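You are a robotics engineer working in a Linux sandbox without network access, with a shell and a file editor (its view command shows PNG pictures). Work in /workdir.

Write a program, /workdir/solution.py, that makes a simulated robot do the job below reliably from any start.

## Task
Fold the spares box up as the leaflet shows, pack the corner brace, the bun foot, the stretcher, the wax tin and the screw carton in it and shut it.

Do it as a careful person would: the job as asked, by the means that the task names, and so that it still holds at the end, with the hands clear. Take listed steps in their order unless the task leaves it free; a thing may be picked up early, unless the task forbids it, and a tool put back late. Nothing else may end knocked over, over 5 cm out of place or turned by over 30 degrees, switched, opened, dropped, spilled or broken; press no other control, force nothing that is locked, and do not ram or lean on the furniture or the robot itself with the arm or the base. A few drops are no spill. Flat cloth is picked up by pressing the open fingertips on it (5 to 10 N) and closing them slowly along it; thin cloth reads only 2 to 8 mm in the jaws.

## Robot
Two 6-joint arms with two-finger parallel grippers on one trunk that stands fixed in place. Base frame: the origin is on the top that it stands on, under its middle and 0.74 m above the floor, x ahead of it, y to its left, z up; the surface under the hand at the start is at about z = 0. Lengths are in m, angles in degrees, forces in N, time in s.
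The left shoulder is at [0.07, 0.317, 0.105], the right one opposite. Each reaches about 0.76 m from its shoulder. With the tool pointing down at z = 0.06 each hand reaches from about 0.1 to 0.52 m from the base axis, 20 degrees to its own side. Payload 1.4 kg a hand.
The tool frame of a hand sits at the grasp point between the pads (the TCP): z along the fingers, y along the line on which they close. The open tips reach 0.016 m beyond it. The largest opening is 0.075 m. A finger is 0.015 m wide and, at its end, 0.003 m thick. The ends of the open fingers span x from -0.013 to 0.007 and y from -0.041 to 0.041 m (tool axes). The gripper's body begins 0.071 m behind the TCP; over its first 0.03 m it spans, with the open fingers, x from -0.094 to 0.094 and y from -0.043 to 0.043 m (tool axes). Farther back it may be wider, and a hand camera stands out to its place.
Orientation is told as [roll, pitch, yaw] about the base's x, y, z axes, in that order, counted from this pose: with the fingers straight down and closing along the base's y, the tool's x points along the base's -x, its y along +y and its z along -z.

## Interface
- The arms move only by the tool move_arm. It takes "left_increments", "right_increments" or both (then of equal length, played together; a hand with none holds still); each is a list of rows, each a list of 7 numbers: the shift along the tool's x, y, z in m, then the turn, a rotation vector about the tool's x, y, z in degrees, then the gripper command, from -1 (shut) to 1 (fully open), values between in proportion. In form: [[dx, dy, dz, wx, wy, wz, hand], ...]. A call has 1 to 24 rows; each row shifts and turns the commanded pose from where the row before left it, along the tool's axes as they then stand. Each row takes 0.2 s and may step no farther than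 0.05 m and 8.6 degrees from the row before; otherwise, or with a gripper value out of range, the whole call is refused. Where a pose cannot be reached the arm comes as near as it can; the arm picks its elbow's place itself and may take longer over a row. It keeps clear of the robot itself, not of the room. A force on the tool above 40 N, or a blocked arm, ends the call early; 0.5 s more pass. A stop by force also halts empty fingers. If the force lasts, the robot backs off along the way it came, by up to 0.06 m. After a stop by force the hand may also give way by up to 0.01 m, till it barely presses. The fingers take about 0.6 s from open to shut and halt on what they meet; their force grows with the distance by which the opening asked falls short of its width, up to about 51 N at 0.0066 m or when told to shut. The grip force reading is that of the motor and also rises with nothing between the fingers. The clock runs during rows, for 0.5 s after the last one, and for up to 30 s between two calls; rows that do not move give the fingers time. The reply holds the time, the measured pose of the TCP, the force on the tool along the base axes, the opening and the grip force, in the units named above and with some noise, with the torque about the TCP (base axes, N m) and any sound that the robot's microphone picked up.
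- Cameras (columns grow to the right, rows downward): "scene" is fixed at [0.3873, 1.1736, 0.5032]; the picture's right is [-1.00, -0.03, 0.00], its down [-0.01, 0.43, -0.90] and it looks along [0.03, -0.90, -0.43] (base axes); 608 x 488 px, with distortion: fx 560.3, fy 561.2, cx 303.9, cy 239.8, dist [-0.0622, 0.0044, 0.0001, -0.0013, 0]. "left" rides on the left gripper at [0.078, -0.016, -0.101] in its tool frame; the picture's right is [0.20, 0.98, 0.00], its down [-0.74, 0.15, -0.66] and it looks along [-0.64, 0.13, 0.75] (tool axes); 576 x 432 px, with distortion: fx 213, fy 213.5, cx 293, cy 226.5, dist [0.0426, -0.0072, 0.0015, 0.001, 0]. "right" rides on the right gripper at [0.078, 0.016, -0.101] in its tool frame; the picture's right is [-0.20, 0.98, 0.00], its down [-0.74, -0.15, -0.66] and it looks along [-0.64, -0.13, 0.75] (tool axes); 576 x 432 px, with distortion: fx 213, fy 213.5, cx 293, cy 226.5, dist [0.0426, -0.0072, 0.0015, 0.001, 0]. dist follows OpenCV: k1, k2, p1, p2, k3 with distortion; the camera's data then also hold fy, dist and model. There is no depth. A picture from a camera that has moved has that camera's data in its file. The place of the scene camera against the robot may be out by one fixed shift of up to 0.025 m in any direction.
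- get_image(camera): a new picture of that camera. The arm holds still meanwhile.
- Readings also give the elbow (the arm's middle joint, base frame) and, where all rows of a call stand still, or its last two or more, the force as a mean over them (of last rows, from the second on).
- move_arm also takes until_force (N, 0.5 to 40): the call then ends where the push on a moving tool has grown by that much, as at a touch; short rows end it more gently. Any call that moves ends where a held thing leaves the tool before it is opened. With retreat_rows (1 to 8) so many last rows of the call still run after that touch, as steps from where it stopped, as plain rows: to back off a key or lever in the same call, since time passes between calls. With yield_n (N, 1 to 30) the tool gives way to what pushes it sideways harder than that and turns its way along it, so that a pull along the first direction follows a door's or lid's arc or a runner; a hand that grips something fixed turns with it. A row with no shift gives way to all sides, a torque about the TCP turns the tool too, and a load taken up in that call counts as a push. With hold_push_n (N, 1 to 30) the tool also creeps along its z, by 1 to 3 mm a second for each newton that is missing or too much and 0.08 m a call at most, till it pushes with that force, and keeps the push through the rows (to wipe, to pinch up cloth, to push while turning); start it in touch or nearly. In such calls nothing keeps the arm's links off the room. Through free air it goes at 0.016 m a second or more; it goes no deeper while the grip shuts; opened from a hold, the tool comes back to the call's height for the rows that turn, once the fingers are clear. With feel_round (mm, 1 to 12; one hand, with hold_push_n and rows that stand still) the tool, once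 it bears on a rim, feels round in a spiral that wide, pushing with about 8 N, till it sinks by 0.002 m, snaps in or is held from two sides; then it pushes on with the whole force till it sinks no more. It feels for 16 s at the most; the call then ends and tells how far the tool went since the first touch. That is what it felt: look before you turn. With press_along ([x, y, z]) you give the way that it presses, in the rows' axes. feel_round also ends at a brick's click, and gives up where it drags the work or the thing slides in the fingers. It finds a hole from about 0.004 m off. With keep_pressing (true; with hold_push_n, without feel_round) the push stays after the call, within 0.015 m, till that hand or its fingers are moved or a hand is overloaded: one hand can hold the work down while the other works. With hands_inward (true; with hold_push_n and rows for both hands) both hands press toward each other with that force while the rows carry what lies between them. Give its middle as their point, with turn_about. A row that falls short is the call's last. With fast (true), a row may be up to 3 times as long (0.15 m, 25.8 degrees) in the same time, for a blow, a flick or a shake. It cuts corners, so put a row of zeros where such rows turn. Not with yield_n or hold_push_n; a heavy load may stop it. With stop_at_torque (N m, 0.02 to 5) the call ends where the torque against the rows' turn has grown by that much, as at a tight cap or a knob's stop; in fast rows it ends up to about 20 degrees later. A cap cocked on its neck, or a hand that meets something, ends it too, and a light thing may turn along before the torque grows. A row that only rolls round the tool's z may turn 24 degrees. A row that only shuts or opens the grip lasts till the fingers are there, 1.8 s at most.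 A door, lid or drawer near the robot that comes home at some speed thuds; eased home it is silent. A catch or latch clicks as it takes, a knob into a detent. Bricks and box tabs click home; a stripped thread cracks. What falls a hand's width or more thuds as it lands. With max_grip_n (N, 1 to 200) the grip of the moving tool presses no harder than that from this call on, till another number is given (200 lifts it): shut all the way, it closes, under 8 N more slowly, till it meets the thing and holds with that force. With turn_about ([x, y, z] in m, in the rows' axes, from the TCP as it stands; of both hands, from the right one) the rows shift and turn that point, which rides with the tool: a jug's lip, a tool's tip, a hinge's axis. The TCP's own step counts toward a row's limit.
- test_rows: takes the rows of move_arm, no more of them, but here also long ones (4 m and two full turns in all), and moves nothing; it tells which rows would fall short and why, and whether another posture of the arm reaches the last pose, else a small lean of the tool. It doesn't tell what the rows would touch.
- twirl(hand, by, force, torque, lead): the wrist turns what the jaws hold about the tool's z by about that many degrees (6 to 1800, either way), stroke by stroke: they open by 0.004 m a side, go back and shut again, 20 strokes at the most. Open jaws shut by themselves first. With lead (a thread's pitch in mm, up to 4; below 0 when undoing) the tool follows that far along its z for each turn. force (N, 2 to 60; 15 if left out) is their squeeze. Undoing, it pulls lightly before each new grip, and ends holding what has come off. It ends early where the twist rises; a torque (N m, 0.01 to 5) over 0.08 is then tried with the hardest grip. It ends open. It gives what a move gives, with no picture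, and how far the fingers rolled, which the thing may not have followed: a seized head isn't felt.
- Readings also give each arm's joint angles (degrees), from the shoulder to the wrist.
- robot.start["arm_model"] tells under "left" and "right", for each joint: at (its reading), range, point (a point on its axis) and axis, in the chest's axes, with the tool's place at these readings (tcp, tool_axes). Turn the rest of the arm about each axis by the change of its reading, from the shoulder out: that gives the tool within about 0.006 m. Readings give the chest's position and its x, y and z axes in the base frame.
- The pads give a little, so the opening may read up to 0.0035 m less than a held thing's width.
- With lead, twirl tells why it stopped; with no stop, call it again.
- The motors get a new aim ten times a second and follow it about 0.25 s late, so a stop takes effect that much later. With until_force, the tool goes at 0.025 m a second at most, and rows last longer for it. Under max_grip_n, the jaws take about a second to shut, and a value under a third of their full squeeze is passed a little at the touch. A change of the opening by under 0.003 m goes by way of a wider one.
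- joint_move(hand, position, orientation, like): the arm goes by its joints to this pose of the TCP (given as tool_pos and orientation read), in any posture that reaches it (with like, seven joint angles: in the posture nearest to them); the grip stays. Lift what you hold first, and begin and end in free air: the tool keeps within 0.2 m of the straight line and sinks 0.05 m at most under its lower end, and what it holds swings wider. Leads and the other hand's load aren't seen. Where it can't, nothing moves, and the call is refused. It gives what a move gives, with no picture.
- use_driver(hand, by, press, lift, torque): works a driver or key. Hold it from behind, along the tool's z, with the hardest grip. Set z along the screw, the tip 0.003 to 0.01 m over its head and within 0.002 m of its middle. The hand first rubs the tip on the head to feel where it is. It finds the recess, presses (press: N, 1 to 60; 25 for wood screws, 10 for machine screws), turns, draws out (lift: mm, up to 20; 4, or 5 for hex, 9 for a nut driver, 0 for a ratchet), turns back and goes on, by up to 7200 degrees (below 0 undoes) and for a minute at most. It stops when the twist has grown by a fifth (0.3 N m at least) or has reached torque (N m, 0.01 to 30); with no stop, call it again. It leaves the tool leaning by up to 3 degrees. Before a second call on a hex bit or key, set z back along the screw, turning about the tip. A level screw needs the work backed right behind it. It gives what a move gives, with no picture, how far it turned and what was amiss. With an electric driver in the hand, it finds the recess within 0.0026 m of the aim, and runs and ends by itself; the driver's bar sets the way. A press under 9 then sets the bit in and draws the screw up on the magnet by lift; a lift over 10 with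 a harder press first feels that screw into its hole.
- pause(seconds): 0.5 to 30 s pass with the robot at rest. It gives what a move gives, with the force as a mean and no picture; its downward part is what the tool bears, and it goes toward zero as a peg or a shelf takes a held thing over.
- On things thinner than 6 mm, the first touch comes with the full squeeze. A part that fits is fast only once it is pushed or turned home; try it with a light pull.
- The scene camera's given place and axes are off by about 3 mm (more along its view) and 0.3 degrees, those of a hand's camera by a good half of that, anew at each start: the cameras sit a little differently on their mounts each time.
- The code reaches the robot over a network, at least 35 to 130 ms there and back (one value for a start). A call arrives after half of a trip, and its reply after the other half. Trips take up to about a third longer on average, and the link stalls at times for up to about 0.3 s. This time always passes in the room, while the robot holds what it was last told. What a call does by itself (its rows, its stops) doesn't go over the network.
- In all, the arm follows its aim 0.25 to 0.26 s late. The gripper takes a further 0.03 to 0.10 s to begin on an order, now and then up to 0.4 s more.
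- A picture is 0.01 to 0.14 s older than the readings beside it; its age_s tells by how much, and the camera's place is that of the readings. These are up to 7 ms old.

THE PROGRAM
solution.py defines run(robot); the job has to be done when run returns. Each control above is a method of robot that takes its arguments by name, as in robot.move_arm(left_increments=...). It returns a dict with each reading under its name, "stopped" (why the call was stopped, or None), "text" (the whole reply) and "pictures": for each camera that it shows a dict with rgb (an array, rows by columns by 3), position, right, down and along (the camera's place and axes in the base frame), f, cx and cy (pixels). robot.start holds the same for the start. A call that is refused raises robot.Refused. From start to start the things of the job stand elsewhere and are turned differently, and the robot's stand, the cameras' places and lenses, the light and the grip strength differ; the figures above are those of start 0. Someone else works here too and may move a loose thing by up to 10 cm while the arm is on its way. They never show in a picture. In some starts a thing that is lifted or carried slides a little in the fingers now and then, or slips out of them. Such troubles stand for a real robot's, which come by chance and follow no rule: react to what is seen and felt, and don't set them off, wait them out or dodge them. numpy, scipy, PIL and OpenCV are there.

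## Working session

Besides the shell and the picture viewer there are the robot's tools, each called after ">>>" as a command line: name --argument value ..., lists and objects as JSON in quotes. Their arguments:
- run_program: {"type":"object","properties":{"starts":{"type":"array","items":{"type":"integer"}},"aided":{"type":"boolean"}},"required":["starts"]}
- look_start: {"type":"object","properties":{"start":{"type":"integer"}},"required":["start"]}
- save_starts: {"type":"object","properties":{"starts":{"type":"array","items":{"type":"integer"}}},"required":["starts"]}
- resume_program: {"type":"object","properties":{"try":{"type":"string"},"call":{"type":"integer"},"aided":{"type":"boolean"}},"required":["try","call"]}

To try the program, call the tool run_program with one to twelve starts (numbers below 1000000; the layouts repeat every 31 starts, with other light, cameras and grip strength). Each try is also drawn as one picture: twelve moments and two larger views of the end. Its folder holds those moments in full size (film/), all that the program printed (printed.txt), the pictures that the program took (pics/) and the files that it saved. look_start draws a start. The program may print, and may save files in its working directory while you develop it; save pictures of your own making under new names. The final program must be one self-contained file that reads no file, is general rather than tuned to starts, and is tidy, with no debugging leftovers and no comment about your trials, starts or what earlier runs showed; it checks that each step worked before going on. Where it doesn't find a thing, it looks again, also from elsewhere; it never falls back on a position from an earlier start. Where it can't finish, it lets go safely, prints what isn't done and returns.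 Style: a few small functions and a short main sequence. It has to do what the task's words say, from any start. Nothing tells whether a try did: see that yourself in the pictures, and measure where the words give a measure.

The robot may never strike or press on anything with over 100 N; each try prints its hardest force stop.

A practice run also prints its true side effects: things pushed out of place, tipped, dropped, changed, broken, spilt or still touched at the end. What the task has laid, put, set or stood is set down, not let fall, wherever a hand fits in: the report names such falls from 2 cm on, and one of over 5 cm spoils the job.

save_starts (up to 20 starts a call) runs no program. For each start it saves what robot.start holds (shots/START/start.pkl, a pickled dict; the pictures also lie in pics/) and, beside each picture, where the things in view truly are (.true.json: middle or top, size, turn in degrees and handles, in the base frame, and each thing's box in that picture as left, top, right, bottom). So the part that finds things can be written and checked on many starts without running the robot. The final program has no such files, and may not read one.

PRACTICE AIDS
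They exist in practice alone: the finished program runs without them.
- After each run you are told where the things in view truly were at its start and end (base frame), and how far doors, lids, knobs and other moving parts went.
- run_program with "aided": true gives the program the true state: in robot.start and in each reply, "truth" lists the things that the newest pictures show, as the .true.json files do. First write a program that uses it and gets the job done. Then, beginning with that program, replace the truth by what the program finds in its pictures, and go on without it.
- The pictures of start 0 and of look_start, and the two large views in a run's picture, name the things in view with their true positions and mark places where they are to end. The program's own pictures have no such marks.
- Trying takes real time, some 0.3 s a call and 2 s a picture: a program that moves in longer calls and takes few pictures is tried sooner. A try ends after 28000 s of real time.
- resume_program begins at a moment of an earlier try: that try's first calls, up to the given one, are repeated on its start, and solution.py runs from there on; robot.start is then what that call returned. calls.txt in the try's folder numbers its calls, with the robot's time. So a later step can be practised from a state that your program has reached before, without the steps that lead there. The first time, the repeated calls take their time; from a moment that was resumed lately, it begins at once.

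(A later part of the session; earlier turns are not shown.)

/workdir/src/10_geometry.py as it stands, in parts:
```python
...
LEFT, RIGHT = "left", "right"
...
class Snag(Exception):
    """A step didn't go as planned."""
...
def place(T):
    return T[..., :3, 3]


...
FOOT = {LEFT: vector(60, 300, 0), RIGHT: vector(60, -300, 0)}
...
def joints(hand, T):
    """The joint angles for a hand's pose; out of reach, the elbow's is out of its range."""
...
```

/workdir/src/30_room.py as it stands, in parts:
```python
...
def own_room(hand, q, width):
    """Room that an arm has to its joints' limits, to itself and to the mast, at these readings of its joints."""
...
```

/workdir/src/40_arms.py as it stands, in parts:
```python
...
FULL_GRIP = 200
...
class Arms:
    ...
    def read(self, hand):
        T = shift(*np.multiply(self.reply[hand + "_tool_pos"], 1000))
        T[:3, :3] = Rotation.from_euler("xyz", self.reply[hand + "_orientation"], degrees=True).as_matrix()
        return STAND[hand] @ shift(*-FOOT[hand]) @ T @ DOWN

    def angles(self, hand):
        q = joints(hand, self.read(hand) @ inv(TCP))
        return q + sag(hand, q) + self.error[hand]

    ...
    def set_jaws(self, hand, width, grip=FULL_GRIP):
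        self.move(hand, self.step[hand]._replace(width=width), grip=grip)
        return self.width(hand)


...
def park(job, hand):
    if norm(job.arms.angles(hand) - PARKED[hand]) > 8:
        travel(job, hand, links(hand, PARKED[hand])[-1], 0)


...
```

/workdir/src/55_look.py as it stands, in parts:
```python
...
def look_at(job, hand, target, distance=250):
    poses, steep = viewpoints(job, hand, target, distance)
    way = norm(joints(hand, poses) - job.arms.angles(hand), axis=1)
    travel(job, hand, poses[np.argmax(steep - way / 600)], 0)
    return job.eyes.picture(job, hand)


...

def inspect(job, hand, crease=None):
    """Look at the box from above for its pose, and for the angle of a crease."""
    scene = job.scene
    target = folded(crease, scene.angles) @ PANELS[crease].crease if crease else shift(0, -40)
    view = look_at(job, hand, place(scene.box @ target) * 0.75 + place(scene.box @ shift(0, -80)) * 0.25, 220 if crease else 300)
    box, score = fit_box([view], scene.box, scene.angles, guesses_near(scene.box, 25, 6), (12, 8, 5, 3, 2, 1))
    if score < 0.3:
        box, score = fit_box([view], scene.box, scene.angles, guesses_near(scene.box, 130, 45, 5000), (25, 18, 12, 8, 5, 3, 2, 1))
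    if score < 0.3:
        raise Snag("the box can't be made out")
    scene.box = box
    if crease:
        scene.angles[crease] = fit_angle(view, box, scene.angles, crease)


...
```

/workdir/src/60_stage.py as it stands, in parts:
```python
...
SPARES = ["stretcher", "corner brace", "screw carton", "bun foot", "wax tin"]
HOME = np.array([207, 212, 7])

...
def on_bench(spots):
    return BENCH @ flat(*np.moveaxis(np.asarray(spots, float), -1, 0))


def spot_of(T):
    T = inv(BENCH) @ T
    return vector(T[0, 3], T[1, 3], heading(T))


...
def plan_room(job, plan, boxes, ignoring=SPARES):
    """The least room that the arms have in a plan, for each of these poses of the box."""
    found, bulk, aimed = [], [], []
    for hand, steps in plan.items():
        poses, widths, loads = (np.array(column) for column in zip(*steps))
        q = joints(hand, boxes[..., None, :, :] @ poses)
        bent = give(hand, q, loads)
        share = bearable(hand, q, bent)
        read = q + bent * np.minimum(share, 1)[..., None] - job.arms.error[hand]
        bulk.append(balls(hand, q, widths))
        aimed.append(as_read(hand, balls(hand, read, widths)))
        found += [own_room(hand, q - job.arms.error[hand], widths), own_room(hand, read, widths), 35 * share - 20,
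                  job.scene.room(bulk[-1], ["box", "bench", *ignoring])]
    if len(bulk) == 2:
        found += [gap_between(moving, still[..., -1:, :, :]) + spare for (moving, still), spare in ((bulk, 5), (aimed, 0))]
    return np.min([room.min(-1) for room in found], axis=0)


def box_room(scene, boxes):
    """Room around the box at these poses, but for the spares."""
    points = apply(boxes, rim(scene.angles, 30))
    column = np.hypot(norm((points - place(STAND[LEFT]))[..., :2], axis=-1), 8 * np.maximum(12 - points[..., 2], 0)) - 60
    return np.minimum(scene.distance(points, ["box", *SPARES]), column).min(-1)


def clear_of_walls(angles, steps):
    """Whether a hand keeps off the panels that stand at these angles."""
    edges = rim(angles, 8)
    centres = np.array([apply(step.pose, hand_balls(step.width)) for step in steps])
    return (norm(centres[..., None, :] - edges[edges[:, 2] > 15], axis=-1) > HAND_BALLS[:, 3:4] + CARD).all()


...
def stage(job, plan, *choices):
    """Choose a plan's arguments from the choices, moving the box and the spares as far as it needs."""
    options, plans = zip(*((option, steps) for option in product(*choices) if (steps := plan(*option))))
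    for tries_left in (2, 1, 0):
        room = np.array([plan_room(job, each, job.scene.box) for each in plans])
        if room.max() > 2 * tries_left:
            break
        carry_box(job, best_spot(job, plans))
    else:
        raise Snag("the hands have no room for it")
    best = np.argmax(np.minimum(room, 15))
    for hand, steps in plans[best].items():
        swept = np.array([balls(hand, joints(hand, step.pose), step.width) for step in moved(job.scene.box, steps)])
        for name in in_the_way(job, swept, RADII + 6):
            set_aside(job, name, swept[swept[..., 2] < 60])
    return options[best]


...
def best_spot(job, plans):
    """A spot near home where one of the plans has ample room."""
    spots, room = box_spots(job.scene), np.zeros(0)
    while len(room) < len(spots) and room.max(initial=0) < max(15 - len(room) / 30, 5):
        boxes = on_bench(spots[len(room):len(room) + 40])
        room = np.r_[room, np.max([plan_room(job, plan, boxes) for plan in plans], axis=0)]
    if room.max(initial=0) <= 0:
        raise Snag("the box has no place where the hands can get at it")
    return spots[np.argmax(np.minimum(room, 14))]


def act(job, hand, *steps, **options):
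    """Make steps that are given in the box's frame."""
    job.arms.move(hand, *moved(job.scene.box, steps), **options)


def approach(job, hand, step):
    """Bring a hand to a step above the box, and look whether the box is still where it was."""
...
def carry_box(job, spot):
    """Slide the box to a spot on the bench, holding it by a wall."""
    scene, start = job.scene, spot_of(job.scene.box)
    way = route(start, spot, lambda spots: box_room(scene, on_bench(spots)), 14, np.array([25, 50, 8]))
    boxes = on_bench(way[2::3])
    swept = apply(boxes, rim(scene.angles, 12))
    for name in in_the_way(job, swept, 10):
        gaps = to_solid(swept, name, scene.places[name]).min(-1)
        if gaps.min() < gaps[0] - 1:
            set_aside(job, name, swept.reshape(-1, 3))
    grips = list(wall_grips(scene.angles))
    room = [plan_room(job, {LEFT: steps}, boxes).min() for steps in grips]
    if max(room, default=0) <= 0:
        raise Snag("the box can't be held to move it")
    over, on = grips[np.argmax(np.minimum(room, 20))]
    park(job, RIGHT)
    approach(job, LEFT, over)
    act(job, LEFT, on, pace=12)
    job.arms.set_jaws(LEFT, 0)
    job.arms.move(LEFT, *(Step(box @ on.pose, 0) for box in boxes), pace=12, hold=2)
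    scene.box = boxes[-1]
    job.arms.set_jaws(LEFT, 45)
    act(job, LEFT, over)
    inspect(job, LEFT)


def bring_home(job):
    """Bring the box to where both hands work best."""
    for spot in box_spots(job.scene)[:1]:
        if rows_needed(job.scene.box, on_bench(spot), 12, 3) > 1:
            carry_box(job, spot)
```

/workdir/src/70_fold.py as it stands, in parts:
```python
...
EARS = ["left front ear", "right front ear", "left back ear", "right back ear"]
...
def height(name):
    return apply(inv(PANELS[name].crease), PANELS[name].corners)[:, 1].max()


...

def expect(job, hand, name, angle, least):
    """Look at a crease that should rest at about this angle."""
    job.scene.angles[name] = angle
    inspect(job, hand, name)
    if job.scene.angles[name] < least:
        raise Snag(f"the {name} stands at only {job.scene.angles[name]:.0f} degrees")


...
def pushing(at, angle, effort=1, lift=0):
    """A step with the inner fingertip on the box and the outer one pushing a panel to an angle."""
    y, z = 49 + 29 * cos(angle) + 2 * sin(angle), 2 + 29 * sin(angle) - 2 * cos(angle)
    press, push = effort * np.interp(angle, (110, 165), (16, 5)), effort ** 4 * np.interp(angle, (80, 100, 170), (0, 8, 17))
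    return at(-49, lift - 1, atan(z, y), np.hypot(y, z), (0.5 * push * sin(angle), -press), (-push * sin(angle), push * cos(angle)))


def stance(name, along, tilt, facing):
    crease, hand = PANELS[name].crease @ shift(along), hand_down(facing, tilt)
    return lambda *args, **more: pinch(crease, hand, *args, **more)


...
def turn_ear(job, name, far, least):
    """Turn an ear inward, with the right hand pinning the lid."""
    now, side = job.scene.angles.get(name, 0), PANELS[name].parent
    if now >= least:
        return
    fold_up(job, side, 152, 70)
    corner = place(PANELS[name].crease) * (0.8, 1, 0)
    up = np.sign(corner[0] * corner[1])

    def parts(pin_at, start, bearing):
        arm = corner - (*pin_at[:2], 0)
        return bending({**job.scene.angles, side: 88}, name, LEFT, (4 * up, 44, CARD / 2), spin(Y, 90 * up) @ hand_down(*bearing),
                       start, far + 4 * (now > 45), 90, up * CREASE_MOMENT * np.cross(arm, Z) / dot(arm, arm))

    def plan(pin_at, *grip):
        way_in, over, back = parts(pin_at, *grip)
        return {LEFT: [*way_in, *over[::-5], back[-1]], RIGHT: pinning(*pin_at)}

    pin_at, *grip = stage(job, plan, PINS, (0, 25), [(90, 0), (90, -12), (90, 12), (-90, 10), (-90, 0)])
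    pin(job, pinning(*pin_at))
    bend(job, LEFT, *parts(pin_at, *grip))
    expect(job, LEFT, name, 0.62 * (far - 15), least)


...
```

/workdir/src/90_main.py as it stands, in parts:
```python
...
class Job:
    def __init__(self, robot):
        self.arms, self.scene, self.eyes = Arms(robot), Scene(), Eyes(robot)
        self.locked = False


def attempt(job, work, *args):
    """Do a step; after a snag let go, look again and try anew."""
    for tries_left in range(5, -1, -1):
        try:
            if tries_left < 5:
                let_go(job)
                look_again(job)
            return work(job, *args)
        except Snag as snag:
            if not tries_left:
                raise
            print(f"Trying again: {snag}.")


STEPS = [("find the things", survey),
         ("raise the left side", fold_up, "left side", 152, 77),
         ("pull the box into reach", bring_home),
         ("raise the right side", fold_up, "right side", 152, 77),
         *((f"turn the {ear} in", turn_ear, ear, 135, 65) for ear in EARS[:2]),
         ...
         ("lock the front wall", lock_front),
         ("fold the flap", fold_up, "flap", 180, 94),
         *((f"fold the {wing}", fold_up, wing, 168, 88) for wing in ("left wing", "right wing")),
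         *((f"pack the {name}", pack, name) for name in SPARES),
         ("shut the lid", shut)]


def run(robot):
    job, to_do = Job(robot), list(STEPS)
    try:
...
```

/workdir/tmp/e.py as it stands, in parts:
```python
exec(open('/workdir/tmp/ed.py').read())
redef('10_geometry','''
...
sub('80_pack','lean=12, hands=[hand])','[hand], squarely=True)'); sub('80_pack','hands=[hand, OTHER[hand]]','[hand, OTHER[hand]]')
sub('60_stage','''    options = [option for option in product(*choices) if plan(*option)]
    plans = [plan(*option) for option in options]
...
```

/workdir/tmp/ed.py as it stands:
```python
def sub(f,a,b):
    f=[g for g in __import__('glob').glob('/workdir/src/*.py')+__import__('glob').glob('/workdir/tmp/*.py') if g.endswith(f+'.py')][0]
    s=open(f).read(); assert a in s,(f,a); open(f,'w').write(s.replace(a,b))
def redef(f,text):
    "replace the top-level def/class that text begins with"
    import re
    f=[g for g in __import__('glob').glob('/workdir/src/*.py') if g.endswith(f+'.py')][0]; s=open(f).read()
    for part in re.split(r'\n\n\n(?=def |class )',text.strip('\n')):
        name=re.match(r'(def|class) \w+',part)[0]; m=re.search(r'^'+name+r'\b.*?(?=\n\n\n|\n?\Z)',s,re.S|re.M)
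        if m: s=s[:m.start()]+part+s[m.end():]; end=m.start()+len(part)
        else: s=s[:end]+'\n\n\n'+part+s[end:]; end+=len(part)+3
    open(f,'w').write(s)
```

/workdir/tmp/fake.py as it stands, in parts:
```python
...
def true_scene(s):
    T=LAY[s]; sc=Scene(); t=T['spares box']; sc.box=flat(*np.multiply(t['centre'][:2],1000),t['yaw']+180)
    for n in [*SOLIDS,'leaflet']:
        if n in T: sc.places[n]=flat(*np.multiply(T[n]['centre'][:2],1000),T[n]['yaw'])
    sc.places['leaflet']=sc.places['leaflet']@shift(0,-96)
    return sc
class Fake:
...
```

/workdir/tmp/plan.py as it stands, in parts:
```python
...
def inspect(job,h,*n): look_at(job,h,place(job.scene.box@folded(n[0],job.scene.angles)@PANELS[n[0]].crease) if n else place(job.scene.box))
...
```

```bash
cd /workdir; cat runs/080*/printed.txt; cat runs/079*/printed.txt; cat tmp/exp11.py | head -90
```

```text
|0@0 |1@65 (left,35,0,180) <box 100 err[ 22. -14.] -0.4 s0.26> LS=56/57.3 Trying again: the left side stands at only 56 degrees.
(left,-35,12,180) <box 116 err[-2.  3.] -1.1 s0.32> LS=42/44.9 Trying again: the left side stands at only 45 degrees.
(left,-35,12,180) Trying again: the left arm fell short (stopped in row 7 (left hand): the force on the tool passed its limit at 40 N (the readings are from after the stop)).
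(left,-35,12,180) <box 146 err[-6.  4.] -1.3 s0.51> <box 165 err[-3. -6.] 0.1 s0.33> LS=71/71.3 Trying again: the left side stands at only 71 degrees.
(left,-35,12,180) LS=76/80.5 |2@181 CARRY[207. 212.   7.]->[202. 209.   7.] |3@191 (left,35,22,0) Trying again: the left arm fell short (stopped in row 2 (left hand): the force on the tool passed its limit at 40 N (the readings are from after the stop)).
(left,35,22,0) Trying again: the left arm fell short (stopped in row 3 (left hand): the force on the tool passed its limit at 40 N (the readings are from after the stop)).
(left,35,22,0) <box 244 err[ 0. 45.] -0.2 s0.47> RS=66/68.4 Trying again: the right side stands at only 68 degrees.
(left,35,22,0) <box 260 err[  0. -17.] -0.1 s0.41> RS=76/78.1 |4@260 ((30,-245,125,25),25,(-90,0)) LFE=80/78.9 |5@275 ((30,-245,125,25),0,(90,0)) RFE=81/76.8 |6@286 ((50,-262,100,35),0,(-90,0)) LBE=91/88.7 |7@302 ((30,-245,125,25),25,(90,0)) RBE=92/90.6 |8@321 CARRY[210. 190.  11.]->[216. 188.  10.] (left,0,12,0) IW=47/51.2 |9@366 ((30,-245,125,25),) !389 ['heard: click, click']
FW=88/89.4 |10@394 (left,-35,22,180) FLA=88/88.1 Trying again: the flap stands at only 88 degrees.
(left,-35,22,180) FLA=102/101.4 |11@443 (right,0,12,180) LW=71/71.8 Trying again: the left wing stands at only 71 degrees.
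(right,0,12,180) LW=94/89.2 |12@490 (right,0,12,0) !491 ['right: row 16 (row 16: the arm would meet the other arm; short by 0.014 m and 2.0 degrees)']
Trying again: the right arm fell short (out of reach).
(right,35,22,0) !502 ['right: row 3 (row 3: the arm would meet the other arm; short by 0.011 m and 0.0 degrees)']
Trying again: the right arm fell short (out of reach).
(right,35,22,0) !512 ['right: row 3 (row 3: the arm would meet the other arm; short by 0.011 m and 0.0 degrees)']
Trying again: the right arm fell short (out of reach).
(right,35,22,0) !522 ['right: row 3 (row 3: the arm would meet the other arm; short by 0.009 m and 0.0 degrees)']
Trying again: the right arm fell short (out of reach).
(right,35,22,0) !533 ['right: row 3 (row 3: the arm would meet the other arm; short by 0.01 m and 0.0 degrees)']
Trying again: the right arm fell short (out of reach).
(right,35,22,0) !543 ['right: row 3 (row 3: the arm would meet the other arm; short by 0.007 m and 0.0 degrees)']
FAILED fold the right wing the right arm fell short (out of reach)
|0@0 <wax tin 61 err[4. 6.] 0 s0.56 t0> <stretcher 61 err[74. -0.] -3 s0.46 t0> |1@63 (left,35,12,180) <box 94 err[10.  9.] -8.5 s0.24> LS=64/63.8 Trying again: the left side stands at only 64 degrees.
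(left,-15,22,180) LS=68/71.2 Trying again: the left side stands at only 71 degrees.
(left,-15,22,180) <box 126 err[-2.  1.] -0.6 s0.34> LS=71/73.9 Trying again: the left side stands at only 74 degrees.
(left,0,22,180) <box 142 err[7. 9.] -5.4 s0.33> LS=75/76.1 Trying again: the left side stands at only 75 degrees.
(left,0,22,180) <box 158 err[6. 7.] -5.7 s0.34> LS=76/77.1 Trying again: the left side stands at only 76 degrees.
(left,-35,22,180) <box 174 err[-1.  1.] -1.0 s0.34> LS=78/80.1 |2@174 CARRY[202. 212.   6.]->[198. 210.   6.] |3@183 (left,35,22,0) <box 212 err[ 0. 54.] -0.1 s0.46> RS=67/69.1 Trying again: the right side stands at only 69 degrees.
(left,35,22,0) <box 228 err[1. 7.] -0.3 s0.40> RS=70/73.0 Trying again: the right side stands at only 73 degrees.
(left,35,22,0) RS=75/77.6 |4@244 ((30,-245,125,25),25,(-90,0)) LFE=80/78.7 |5@259 ((30,-245,125,25),0,(90,0)) RFE=81/77.2 |6@270 ((50,-262,100,35),0,(-90,0)) LBE=92/88.6 |7@286 ((30,-245,125,25),25,(90,0)) RBE=93/90.8 |8@305 (left,-15,12,0) IW=46/51.1 |9@340 ((30,-245,125,25),) !363 ['heard: click, click']
FW=89/89.4 |10@368 (left,35,0,180) FLA=54/62.0 Trying again: the flap stands at only 62 degrees.
(left,0,0,180) FLA=95/95.6 |11@413 (right,15,22,180) <box 449 err[ 2. -7.] -0.1 s0.52> LW=78/77.4 Trying again: the left wing stands at only 78 degrees.
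(right,15,22,180) LW=94/89.7 |12@467 CARRY[218. 209.  12.]->[222. 209.  10.] (right,-15,12,0) Trying again: the right arm fell short (stopped in row 10 (right hand): the arm was blocked (hand on something outside)).
(right,-15,12,0) Trying again: the right arm fell short (stopped in row 11 (right hand): the arm was blocked (hand on something outside)).
(right,15,22,0) !520 ["right: row 1 (row 1: the arm would meet the robot's body; short by 0.007 m and 1.0 degrees)"]
Trying again: the right arm fell short (out of reach).
(right,15,22,0) !534 ["right: row 1 (row 1: the arm would meet the robot's body; short by 0.007 m and 1.0 degrees)"]
Trying again: the right arm fell short (out of reach).
(right,15,22,0) !548 ["right: row 1 (row 1: the arm would meet the robot's body; short by 0.008 m and 1.0 degrees)"]
Trying again: the right arm fell short (out of reach).
(right,15,22,0) !562 ["right: row 1 (row 1: the arm would meet the robot's body; short by 0.009 m and 1.0 degrees)"]
FAILED fold the right wing the right arm fell short (out of reach)
|11@390 (left,0,0,180) FLA=73/71.9 (left,-25,-10,180) FLA=96/96.9 |12@426 (right,0,12,180) LW=68/66.6 (left,0,-10,0) LW=75/75.6 (right,20,22,180) LW=82/86.2 |13@476 CARRY[219. 219.  15.]->[222. 217.  14.] (right,-15,12,0) RW=109/68.7 (right,0,12,0) RW=82/83.6 |14@523 <stretcher 526 err[2. 5.] -3 s0.50 t0> pick STR:l s0 l0 w19 |15@541 <corner brace 546 err[6. 1.] 0 s0.91 t0> pick CB:l s0 l12 w36 |16@560 pick SC:r s0 l0 w40 !573 ['right: row 4 (row 4: joint 4 at its end (1 is at the shoulder); short by 0.008 m and 3.0 degrees)']
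Trying again: the right arm fell short (out of reach).
<screw carton 582 err[-80.  14.] 6 s0.01 t51> <screw carton 585 err[ 13. -10.] 30 s0.23 t0> !586 ["right: row 4 (row 4: the arm would meet the robot's body; short by 0.007 m and 0.0 degrees)"]
Trying again: the right arm fell short (out of reach).
pick SC:r s0 l12 w42 pick SC:l s0 l0 w40 |17@630 pick BF:l s0 l0 w51 |18@647 pick WT:r s0 l0 w50 <wax tin 667 err[-5. -0.] 0 s0.86 t0> |19@667 (-90,-25) FAILED shut the lid the right arm fell short (stopped in row 20 (right hand): the arm was blocked (hand on something outside))
HIDE={'WT','IW','FW','RFE','LFE','RS','LS','LBE','RBE'}
def run(robot):
    g=resume(robot,'071_start0'); B0=g.B()
    G=lambda B,z,u=-72: B@pose(axes([0,0,-1],[-1,0,0])@turn([0,1,0],-58),mm(u,81,z))
    g.jgo(L,G(B0,85),w=.035); g.go(L,G(B0,43)); g.go(L,G(B0,43),w=0,max_grip_n=200)
    B=flat(.335,.27,320); g.go(L,G(B,43)); g.go(L,g.at(L),w=.02); g.shot('scene'); B=g.B(); G0=G(B,43); g.go(L,G0); g.go(L,G0,w=0)
    c=mm(0,86,0); tilt=lambda a: B@pose(turn([1,0,0],-a),c-turn([1,0,0],-a)@c)@inv(B)@G0
    g.jgo(R,[45,-5,85,70,0,0]); g.jgo(R,pusher(g,-335,70,55,0,B=B),w=0)
    g.go(L,tilt(6),tilt(12),tilt(19),step=.002); g.shot('scene'); g.say('tilted',L)
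    g.go(R,pusher(g,-300,52,68,0,B=B),pusher(g,-230,50,72,0,B=B),step=.01)
    g.go(R,pusher(g,*onlid(30,0,90),72,0,B=B),step=.006); g.go(L,tilt(9),G0,step=.002); g.shot('left'); g.say('level',L)
    g.go(R,*[pusher(g,*onlid(bw,lid,a),pi,u,B=B) for bw,lid,a,pi,u in ((50,0,100,70,-10),(70,0,110,70,-25),(85,0,115,65,-40),(90,10,120,62,-50),(90,30,135,62,-50))],step=.006); g.shot('left'); g.say('up',R,L)
    P=lambda lid,a=135,pi=62: pusher(g,*onlid(90,lid,a),pi,-50,B=B)
    for lid in (45,55,66): g.go(R,P(lid),step=.006); g.shot('left'); g.say(f'{lid}',R,L)
    G1=g.at(L); g.go(L,G1,w=.013); g.go(L,G1@pose(p=[0,0,-.06])); g.shot('left'); g.say('off',R)
    for lid in (76,84,92): g.go(R,P(lid,125),step=.005); g.shot('left'); g.say(f'{lid}',R)
    g.go(R,load(R,P(92,125),-UP*12),step=.005); g.wait(4); g.shot('left','scene'); g.say('press',R)
    g.go(R,P(92,125),upby(P(92,110),.04),step=.005); g.go(R,upby(P(92,30),.14)); g.wait(3); g.shot('left','scene'); g.say('free')
```

```bash
cd /workdir; grep -n "def erect" -A32 tmp/ops.py | cut -c1-220; cat tmp/fake.py | cut -c1-200
```

```text
26:  def erect(s,d=10,roll=36,passes=7,last=36):
27-    g,h,P,FA=s.g,s.h,s.P,s.FA; w=s.L+d; print(s.name); s.B=g.B()
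28-    g.jgo(h,P(d-6,75,-5,w),w=w/1000); g.go(h,P(d-6,14,-5,w))
29-    g.go(h,P(d-6,3,-5,w,0,3),P(d+2,3,-5,w,0,3,2),step=.004); s.rep(f'touch{s.FB():.0f}')
30-    g.go(h,P(d+2,-1,-3,w,FA,4),step=.01); s.rep(f'down{s.FB():.0f}'); s.B=g.B()
31-    for k in range(passes):
32-        g.go(h,*[P(d,-1,-2,w,FA,2,3)]*3,w=(w-16)/1000,max_grip_n=20); w0=w; w=g.r[h+'_width']*1000; s.rep('sq')
33-        if k>1 and w<w0-13: break
34-        g.go(h,*[P(d,-1,f,w,FA,-2,3) for f in [*np.linspace(3,roll,6)]+[roll]*11],step=.04,w=(w-14)/1000); d=min(d,3); s.rep('roll')
35-        w=s.L+1
36-        g.send({h:[(P(d,-1,f,w+7,10),(w+7)/1000) for f in [roll,*np.linspace(roll,-2,8)]]+[(P(d,-1,-2,w,8,2),w/1000)]*3+[(P(d,-1,-2,w,FA,2),w/1000)]}); s.rep('back'); print()
37-    roll=last; s.sweep(d,0,roll,g.r[h+'_width']*1000,2,12,14); s.rep('shut'); s.sweep(d,roll,0,2,75,12); s.rep('open'); g.go(h,P(d,10,0,75)); print()
38-  def sweep(s,d,p0,p1,w0,w1,FA,hold=0):
39-    path=[(s.P(d,-1,p0+(p1-p0)*t,w0+(w1-w0)*t,FA),(w0+(w1-w0)*t)/1000) for t in np.linspace(0,1,11)[1:]]
40-    s.g.send({s.h:path+path[-1:]*hold},max_grip_n=200)
41-  def over(s,th,p1=35):
42-    g,h,P,FA=s.g,s.h,s.P,s.FA; s.B=g.B(); sd=lambda a:np.sin(np.radians(a)); d=min(46,s.L-3)
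43-    g.go(h,P(d,10,3,75),w=.075); g.go(h,P(d,2,3,75,3),step=.004); g.go(h,P(d,-1,3,75,FA)); s.rep('press')
44-    w2=(d*sd(th)+2)/sd(th-p1)
45-    s.sweep(d,3,p1,75,w2,FA,14); s.rep(f'over{th}'); s.sweep(d,p1,3,w2,75,12); g.go(h,P(d,10,3,75)); s.rep('open'); print()
46-  def leave(s):
47-    g,h=s.g,s.h; s.B=g.B(); g.go(h,s.G(0,20),s.G(0,80)); g.say('end')
48-  def carry(s,B1):
49-    g,h=s.g,s.h; s.B=g.B(); g.jgo(h,s.G(0,80),w=.05); g.go(h,s.G(0)); g.go(h,s.G(0),w=0,max_grip_n=200)
50-    g.go(h,*[s.G(0,B=between(s.B,B1,t)) for t in np.linspace(0,1,12)]); g.go(h,g.aim(h),w=.04); g.go(h,s.G(0,80,B1)); g.say('carried')
51-L,R='left','right'
52-PAN={'left side':('base',(101.5,0),(1,0)),'right side':('base',(-101.5,0),(-1,0)),
53- 'left front ear':('left side',(127,80.7),(0,1)),'right front ear':('right side',(-127,80.7),(0,1)),'left back ear':('left side',(127,-80.7),(0,-1)),'right back ear':('right side',(-127,-80.7),(0,-1)),
54- 'front wall':('base',(0,84.2),(0,1)),'wall top':('front wall',(0,135.1),(0,1)),'inner wall':('wall top',(0,141.8),(0,1)),
55- 'back wall':('base',(0,-84.2),(0,-1)),'lid':('back wall',(0,-135.1),(0,-1)),'lid flap':('lid',(0,-292.3),(0,-1)),'left lid wing':('lid',(97,-225),(1,0)),'right lid wing':('lid',(-97,-225),(-1,0))}
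56-def panel(B,A,n):
57-    if n=='base': return B
58-    p,c,o=PAN[n]; c=mm(*c,1.5); Rm=turn(np.cross([*o,0],UP),A.get(n,0))
survey=None
# kinematic stand-in for planning tests
import glob,pickle,sys,time
for f in sorted(glob.glob('/workdir/src/*.py')): exec(compile(open(f).read(),f,'exec'))
np.set_printoptions(suppress=True,precision=0,linewidth=200)
LAY=pickle.load(open('/workdir/tmp/layouts.pkl','rb'))
def true_scene(s):
    T=LAY[s]; sc=Scene(); t=T['spares box']; sc.box=flat(*np.multiply(t['centre'][:2],1000),t['yaw']+180)
    for n in [*SOLIDS,'leaflet']:
        if n in T: sc.places[n]=flat(*np.multiply(T[n]['centre'][:2],1000),T[n]['yaw'])
    sc.places['leaflet']=sc.places['leaflet']@shift(0,-96)
    return sc
class Fake:
    def __init__(s,start):
        s.start=pickle.load(open(f'/workdir/shots/{start}/start.pkl','rb')); s.r=dict(s.start,text='',stopped=None); s.T=dict(Arms(s).command); s.rows=0; s.calls=0
    def move_arm(s,**k):
        s.calls+=1
        for h in FOOT:
            for r in k.get(h+'_increments',[]):
                assert norm(r[:3])<.05 and norm(r[3:6])<8.6; s.rows+=1
                s.T[h]=s.T[h]@motion(np.multiply(r[:3],1000),r[3:6]); s.r[h+'_width']=max(s.held,(r[6]+1)*.0375)
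            s.r[h+'_tool_pos']=place(s.T[h])/1000; s.r[h+'_orientation']=Rotation.from_matrix((s.T[h]@DOWN)[:3,:3]).as_euler('xyz',degrees=True)
        return dict(s.r,text='heard: click')
    held=.002
BN=['f%d'%i for i in range(12)]+['rail']*6+['mot','mot','stick','cam']+['arm%d'%i for i in range(8)]
def why(job,hand,step,ign=('box','bench',*SPARES),other=None):
    q=joints(hand,step.pose); out={}
    for tag,qq in(('',q),('ff',q+give(hand,q,step.load))):
        c=balls(hand,qq,step.width); F=links(hand,qq); n=len(HAND_BALLS)
        l=3*np.minimum(qq-JOINT_RANGE[0],JOINT_RANGE[1]-qq); out[f'{tag}j{l.argmin()}']=l.min()
        D={'col':to_segment(c[:n],*apply(STAND[hand],[0*Z,105*Z]))-65-RADII[:n],'up':to_segment(c[:n],place(F[1]),place(F[2]))-52-RADII[:n],'mast':to_mast(as_read(hand,c))-RADII-6}
        if not tag:
            D['env']=job.scene.distance(c,ign)-RADII; D['tab']=c[:,2]-RADII+1000*(np.arange(len(c))<12)
            if other is not None: D['oth']=(norm(c[:,None]-other,axis=-1)-RADII[:,None]-RADII).min(1)-12
        for k,d in D.items(): out[tag+k+':'+BN[d.argmin()]]=d.min()
        if not step.load.any(): break
    return ' '.join(f'{k}={v:.0f}' for k,v in sorted(out.items(),key=lambda kv:kv[1])[:2] if v<20)
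```

```bash
cd /workdir; cat > tmp/e1.py <<'EOF'
exec(open('/workdir/tmp/ed.py').read())
redef('70_fold','''
def expect(job, name, angle, least):
    """Look at a crease that should rest at about this angle."""
    job.scene.angles[name] = angle
    inspect(job, name)
    if job.scene.angles[name] < least:
        raise Snag(f"the {name} stands at only {job.scene.angles[name]:.0f} degrees")


def fold_up(job, name, far, least):
    """Raise a flat panel and push it over to the far angle, with one fingertip holding the box down."""
    now, size = job.scene.angles.get(name, 0), height(name)
    if now >= least:
        return
    over = np.linspace(50, far + 5 * (now > least - 10), 21) if far > 90 else []

    def plan(*grip):
        at = stance(name, *grip)
        steps = [at(-4, 75, -5, size + 10), *(at(-10, -1, lean, size + 10, (-3, -21)) for lean in (-3, 36)),
                 *(pushing(at, angle) for angle in over[::5]), at(-25, 70, 3, 75)]
        return {LEFT: steps} if clear_of_walls({**job.scene.angles, name: 0}, steps) else None

    at = stance(name, *stage(job, plan, (0, -15, 15, -35, 35), (0, 12, -10, 22), (0, 180)))
    park(job, RIGHT)
    if now < 62:
        lever(job, at, size, min(now, 50), 36 if far > 90 else 8)
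    else:
        approach(job, LEFT, at(-25, 70, 3, 75))
    act(job, LEFT, at(-25, 10, 3, 75), pace=8)
    if far > 90:
        landing = [at(-49, 10, 3, 75), at(-49, 2, 3, 75, (0, -3)), at(-49, -1, 3, 75, (0, -16))]
        act(job, LEFT, *landing, pushing(at, 50), rows=4)
        act(job, LEFT, *(pushing(at, angle) for angle in over), hold=15)
        act(job, LEFT, *(pushing(at, angle, 0.6) for angle in over[::-2]))
        act(job, LEFT, *landing[1::-1], at(-25, 10, 3, 75), rows=3)
    act(job, LEFT, at(-25, 70, 3, 75))
    expect(job, name, least + 5 if far > 90 else 50, least)


def lever(job, at, size, angle, last_lean):
    """Pin a panel's crease with one fingertip and rock its edge up with the other; then pinch it and lean it inward."""
    y, span = -10, size + 10
    approach(job, LEFT, at(-4, 75, -5, span))
    act(job, LEFT, at(-4, 14, -5, span))
    act(job, LEFT, at(-4, 3, -5, span, outer=(0, -3)), at(-12, 3, -5, span, (-2, 0), (0, -3)), pace=4)
    for press in (19, 17, 14, 12, 12, 12, 12)[int(max(angle, 0) / 9):]:
        act(job, LEFT, at(y, -1, -4, span, (0, -press), (0, -2)), rows=3)
        act(job, LEFT, at(y, -1, -4, span, (-3, -press), (0, -2), squeeze=16), rows=4, hold=2, grip=20)
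        width = job.arms.width(LEFT)
        if press < 17 and width < size - 12:
            break
        act(job, LEFT, *(at(y, -1, lean, width, (-3, -press - 2), (0, 2), squeeze=14) for lean in np.linspace(3, 36, 6)), hold=11)
        y, span = -3, size + 1
        act(job, LEFT, *(at(y, -1, lean, span + 7, (0, -10)) for lean in (36, *np.linspace(36, -4, 8))), *[at(y, -1, -4, span, (0, -8), (0, -2))] * 3)
    act(job, LEFT, *(at(-3, -1, *key, (0, -12)) for key in np.linspace((0, width), (last_lean, 1), 10)), hold=14, grip=FULL_GRIP)
    job.arms.set_jaws(LEFT, 12)
    act(job, LEFT, at(-3, -1, 3, 50, (0, -10)), at(-8, 10, 3, 60), rows=6)
''')
sub('70_fold','expect(job, LEFT,','expect(job,'); sub('90_main','expect(job, LEFT,','expect(job,')
sub('70_fold','fold_up(job, side, 152, 70)','fold_up(job, side, 162, 70)')
sub('55_look','def inspect(job, hand, crease=None)','def inspect(job, crease=None)'); sub('55_look','view = look_at(job, hand, place(scene.box @ target)','view = look_at(job, LEFT, place(scene.box @ target)')
sub('55_look','inspect(job, LEFT)','inspect(job)'); sub('60_stage','inspect(job, LEFT)','inspect(job)')
sub('60_stage','HOME = np.array([207, 212, 7])','HOME = np.array([207, 212, 7])  # the spot on the bench where both hands reach the box\nFORWARD = np.array([195, 440, 0])  # where the left hand reaches all of the lid')
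redef('60_stage','''
def box_spots(scene, middle):
    """Spots where the box has room, the nearest to the middle first."""
    away = np.random.default_rng(0).normal(size=(1500, 3)) * np.linspace(0, 1.5, 1500)[:, None] ** 0.5
    spots = middle + away[np.argsort(norm(away * (1, 2, 1), axis=1))] * (30, 80, 9)
    return spots[box_room(scene, on_bench(spots)) > 14]
''')
sub('60_stage','''"""A spot near home where one of the plans has ample room."""
    spots, room = box_spots(job.scene), np.zeros(0)''','''"""A spot nearby where one of the plans has ample room."""
    spots, room = box_spots(job.scene, spot_of(job.scene.box)), np.zeros(0)''')
sub('60_stage','''def bring_home(job):
    """Bring the box to where both hands work best."""
    for spot in box_spots(job.scene)[:1]:''','''def bring_to(job, middle):
    for spot in box_spots(job.scene, middle)[:1]:''')
sub('60_stage','''own_room(hand, read, widths), 35 * share - 20,
                  job.scene''','''own_room(hand, read, widths), 35 * share - 20,
                  (norm(place(boxes[..., None, :, :] @ poses) - FOOT[hand], axis=-1) - 8 * norm(loads[:, :3], axis=1)) / 5,
                  job.scene''')
sub('60_stage','''    best = np.argmax(np.minimum(room, 15))
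''','''    best = np.argmax(np.minimum(room, 15) * [0.6 ** job.tried.count(option) if each > 0 else 1 for option, each in zip(options, room)])
    job.tried.append(options[best])
''')
sub('90_main','self.locked = False','self.locked, self.tried = False, []')
sub('90_main','''    for tries_left in range(5, -1, -1):
        try:''','''    job.tried = []
    for tries_left in range(5, -1, -1):
        try:''')
sub('90_main','''"left side", 152, 77),
         ("pull the box into reach", bring_home),
         ("raise the right side", fold_up, "right side", 152, 77),''','''"left side", 162, 77),
         ("pull the box into reach", bring_to, HOME),
         ("raise the right side", fold_up, "right side", 162, 77),''')
sub('90_main','''         ("fold the flap", fold_up, "flap", 180, 94),
         *((f"fold the {wing}", fold_up, wing, 168, 88) for wing in ("left wing", "right wing")),
         *((f"pack the {name}", pack, name) for name in SPARES),
''','''         *((f"pack the {name}", pack, name) for name in SPARES),
         ("bring the lid into reach", bring_to, FORWARD),
         *((f"fold the {wing}", fold_up, wing, 174, 88) for wing in ("left wing", "right wing")),
         ("fold the flap", fold_up, "flap", 182, 94),
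         ("bring the box back", bring_to, HOME),
''')
EOF
python3 tmp/e1.py; cat > tmp/p1.py <<'EOF'
exec(open('/workdir/tmp/fake.py').read())
job=Job(Fake(0)); job.scene=true_scene(0); sc=job.scene
def plan(name,far,*grip):
    at=stance(name,*grip); size=height(name)
    steps=[at(-4, 75, -5, size + 10), *(at(-10, -1, lean, size + 10, (-3, -21)) for lean in (-3, 36)),*(pushing(at, angle) for angle in np.linspace(50,far,5)), at(-25, 70, 3, 75)]
    return {LEFT:steps} if clear_of_walls({**sc.angles,name:0},steps) else None
def show(name,far,spots):
    O=[(o,plan(name,far,*o)) for o in product((0,-15,15,-35,35),(0,12,-10,22),(0,180))]; O=[x for x in O if x[1]]
    for sp in spots:
        r=np.array([plan_room(job,p,on_bench(sp)) for o,p in O]); k=np.argsort(-np.minimum(r,15),kind='stable')[:4]
        print(name,sp,len(O),(r>4).sum(),[(O[i][0],round(r[i])) for i in k], joints(LEFT,on_bench(sp)@O[k[0]][1][LEFT][-3].pose))
sc.angles={'left side':80}; show('right side',162,[HOME,(207,260,7)])
base={n:90 for n in ['left side','right side',*EARS,'front wall','wall top','inner wall']}
S=[(195,400,0),(195,440,0),(195,480,0),(180,440,-8),(180,440,8)]
for order in (['left wing','right wing','flap'],['flap','left wing','right wing']):
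    sc.angles=dict(base)
    for n in order: show(n,178,S); sc.angles[n]=95
EOF
python3 tmp/p1.py
```

```text
right side [207 212   7] 40 9 [((35, 22, 0), 11), ((15, 22, 0), 9), ((0, 22, 0), 8), ((35, 12, 0), 7)] [ -8.  27. 103.  70.  40. -55.]
right side (207, 260, 7) 40 10 [((35, 22, 0), 15), ((15, 22, 0), 13), ((0, 22, 0), 12), ((-15, 22, 0), 11)] [ -2.  32.  94.  69.  41. -48.]
left wing (195, 400, 0) 40 12 [((15, 0, 180), 14), ((35, 0, 180), 14), ((0, 0, 180), 13), ((-15, 0, 180), 13)] [  7.   1. 138.  18. -30. -40.]
left wing (195, 440, 0) 40 10 [((35, 0, 180), 13), ((15, 0, 180), 13), ((0, 0, 180), 12), ((-35, 12, 180), 9)] [ 10.   5. 134.  20. -31. -38.]
left wing (195, 480, 0) 40 9 [((35, 0, 180), 12), ((-15, 12, 180), 9), ((-35, 12, 180), 9), ((0, 12, 180), 9)] [ 13.  12. 125.  24. -32. -33.]
left wing (180, 440, -8) 40 18 [((35, 12, 180), 14), ((15, 12, 180), 14), ((0, 12, 180), 13), ((-15, 12, 180), 13)] [ 17.  -8. 145.  17. -31. -27.]
left wing (180, 440, 8) 40 7 [((35, 0, 180), 10), ((-35, 12, 180), 6), ((-15, 12, 180), 6), ((0, 12, 180), 5)] [  7.   4. 135.  13. -27. -49.]
right wing (195, 400, 0) 40 8 [((35, 22, 0), 13), ((35, 12, 0), 9), ((15, 12, 0), 8), ((0, 12, 0), 7)] [-11.  21. 112.  63.  40. -50.]
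right wing (195, 440, 0) 40 14 [((15, 22, 0), 16), ((35, 22, 0), 17), ((0, 22, 0), 14), ((35, 12, 0), 12)] [ -8.  23. 109.  62.  41. -47.]
right wing (195, 480, 0) 40 15 [((0, 22, 0), 17), ((-15, 22, 0), 18), ((15, 22, 0), 16), ((-35, 22, 0), 15)] [ -5.  25. 105.  61.  41. -43.]
right wing (180, 440, -8) 40 16 [((0, 12, 0), 16), ((15, 12, 0), 17), ((35, 12, 0), 16), ((-15, 12, 0), 13)] [ -1.  18. 116.  58.  37. -34.]
right wing (180, 440, 8) 40 11 [((35, 22, 0), 12), ((15, 22, 0), 10), ((0, 22, 0), 9), ((-15, 22, 0), 8)] [ -6.  30.  99.  70.  39. -54.]
flap (195, 400, 0) 33 5 [((-35, 12, 180), 9), ((-15, 12, 180), 8), ((0, 12, 180), 7), ((-35, 22, 180), 7)] [ -1.  29. 100.  72. -34.  50.]
flap (195, 440, 0) 33 8 [((-35, 22, 180), 11), ((0, 22, 180), 8), ((-35, 12, 180), 7), ((15, 22, 180), 7)] [  7.  30.  98.  71. -39.  55.]
flap (195, 480, 0) 33 8 [((-35, 22, 180), 9), ((0, 22, 180), 7), ((15, 22, 180), 6), ((-35, 12, 180), 6)] [ 10.  38.  86.  78. -38.  59.]
flap (180, 440, -8) 33 2 [((-35, 22, 180), 5), ((-15, -10, 0), 5), ((-35, 12, 180), 4), ((0, 22, 180), 4)] [ 12.  29. 101.  78. -34.  70.]
flap (180, 440, 8) 33 11 [((-35, 22, 180), 18), ((0, 22, 180), 14), ((-35, 12, 180), 11), ((-15, 12, 180), 10)] [  6.  29.  99.  64. -41.  45.]
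flap (195, 400, 0) 40 6 [((-35, 12, 180), 9), ((-15, 12, 180), 8), ((0, 12, 180), 7), ((-35, 22, 180), 7)] [ -1.  29. 100.  72. -34.  50.]
flap (195, 440, 0) 40 9 [((-35, 22, 180), 11), ((-15, 22, 180), 10), ((0, 22, 180), 8), ((-35, 12, 180), 7)] [  7.  30.  98.  71. -39.  55.]
flap (195, 480, 0) 40 9 [((-35, 22, 180), 9), ((-15, 22, 180), 8), ((0, 22, 180), 7), ((15, 22, 180), 6)] [ 10.  38.  86.  78. -38.  59.]
flap (180, 440, -8) 40 4 [((-35, 22, 180), 5), ((-15, -10, 0), 5), ((-15, 22, 180), 4), ((0, -10, 0), 4)] [ 12.  29. 101.  78. -34.  70.]
flap (180, 440, 8) 40 13 [((-15, 22, 180), 16), ((-35, 22, 180), 18), ((0, 22, 180), 14), ((-35, 12, 180), 11)] [  9.  27. 102.  65. -40.  48.]
left wing (195, 400, 0) 35 12 [((15, 0, 180), 14), ((35, 0, 180), 14), ((0, 0, 180), 13), ((-15, 0, 180), 13)] [  7.   1. 138.  18. -30. -40.]
left wing (195, 440, 0) 35 9 [((35, 0, 180), 13), ((15, 0, 180), 13), ((0, 0, 180), 12), ((-35, 12, 180), 9)] [ 10.   5. 134.  20. -31. -38.]
left wing (195, 480, 0) 35 8 [((35, 0, 180), 12), ((-15, 12, 180), 9), ((-35, 12, 180), 9), ((0, 12, 180), 9)] [ 13.  12. 125.  24. -32. -33.]
left wing (180, 440, -8) 35 17 [((35, 12, 180), 14), ((15, 12, 180), 14), ((0, 12, 180), 13), ((-15, 12, 180), 13)] [ 17.  -8. 145.  17. -31. -27.]
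left wing (180, 440, 8) 35 7 [((35, 0, 180), 10), ((-35, 12, 180), 6), ((-15, 12, 180), 6), ((0, 12, 180), 5)] [  7.   4. 135.  13. -27. -49.]
right wing (195, 400, 0) 36 8 [((35, 22, 0), 13), ((35, 12, 0), 9), ((15, 12, 0), 8), ((0, 12, 0), 7)] [-11.  21. 112.  63.  40. -50.]
right wing (195, 440, 0) 36 14 [((15, 22, 0), 16), ((35, 22, 0), 17), ((0, 22, 0), 14), ((35, 12, 0), 12)] [ -8.  23. 109.  62.  41. -47.]
right wing (195, 480, 0) 36 15 [((0, 22, 0), 17), ((-15, 22, 0), 18), ((15, 22, 0), 16), ((-35, 22, 0), 15)] [ -5.  25. 105.  61.  41. -43.]
right wing (180, 440, -8) 36 16 [((0, 12, 0), 16), ((15, 12, 0), 17), ((35, 12, 0), 16), ((-15, 12, 0), 13)] [ -1.  18. 116.  58.  37. -34.]
right wing (180, 440, 8) 36 11 [((35, 22, 0), 12), ((15, 22, 0), 10), ((0, 22, 0), 9), ((-15, 22, 0), 8)] [ -6.  30.  99.  70.  39. -54.]
```

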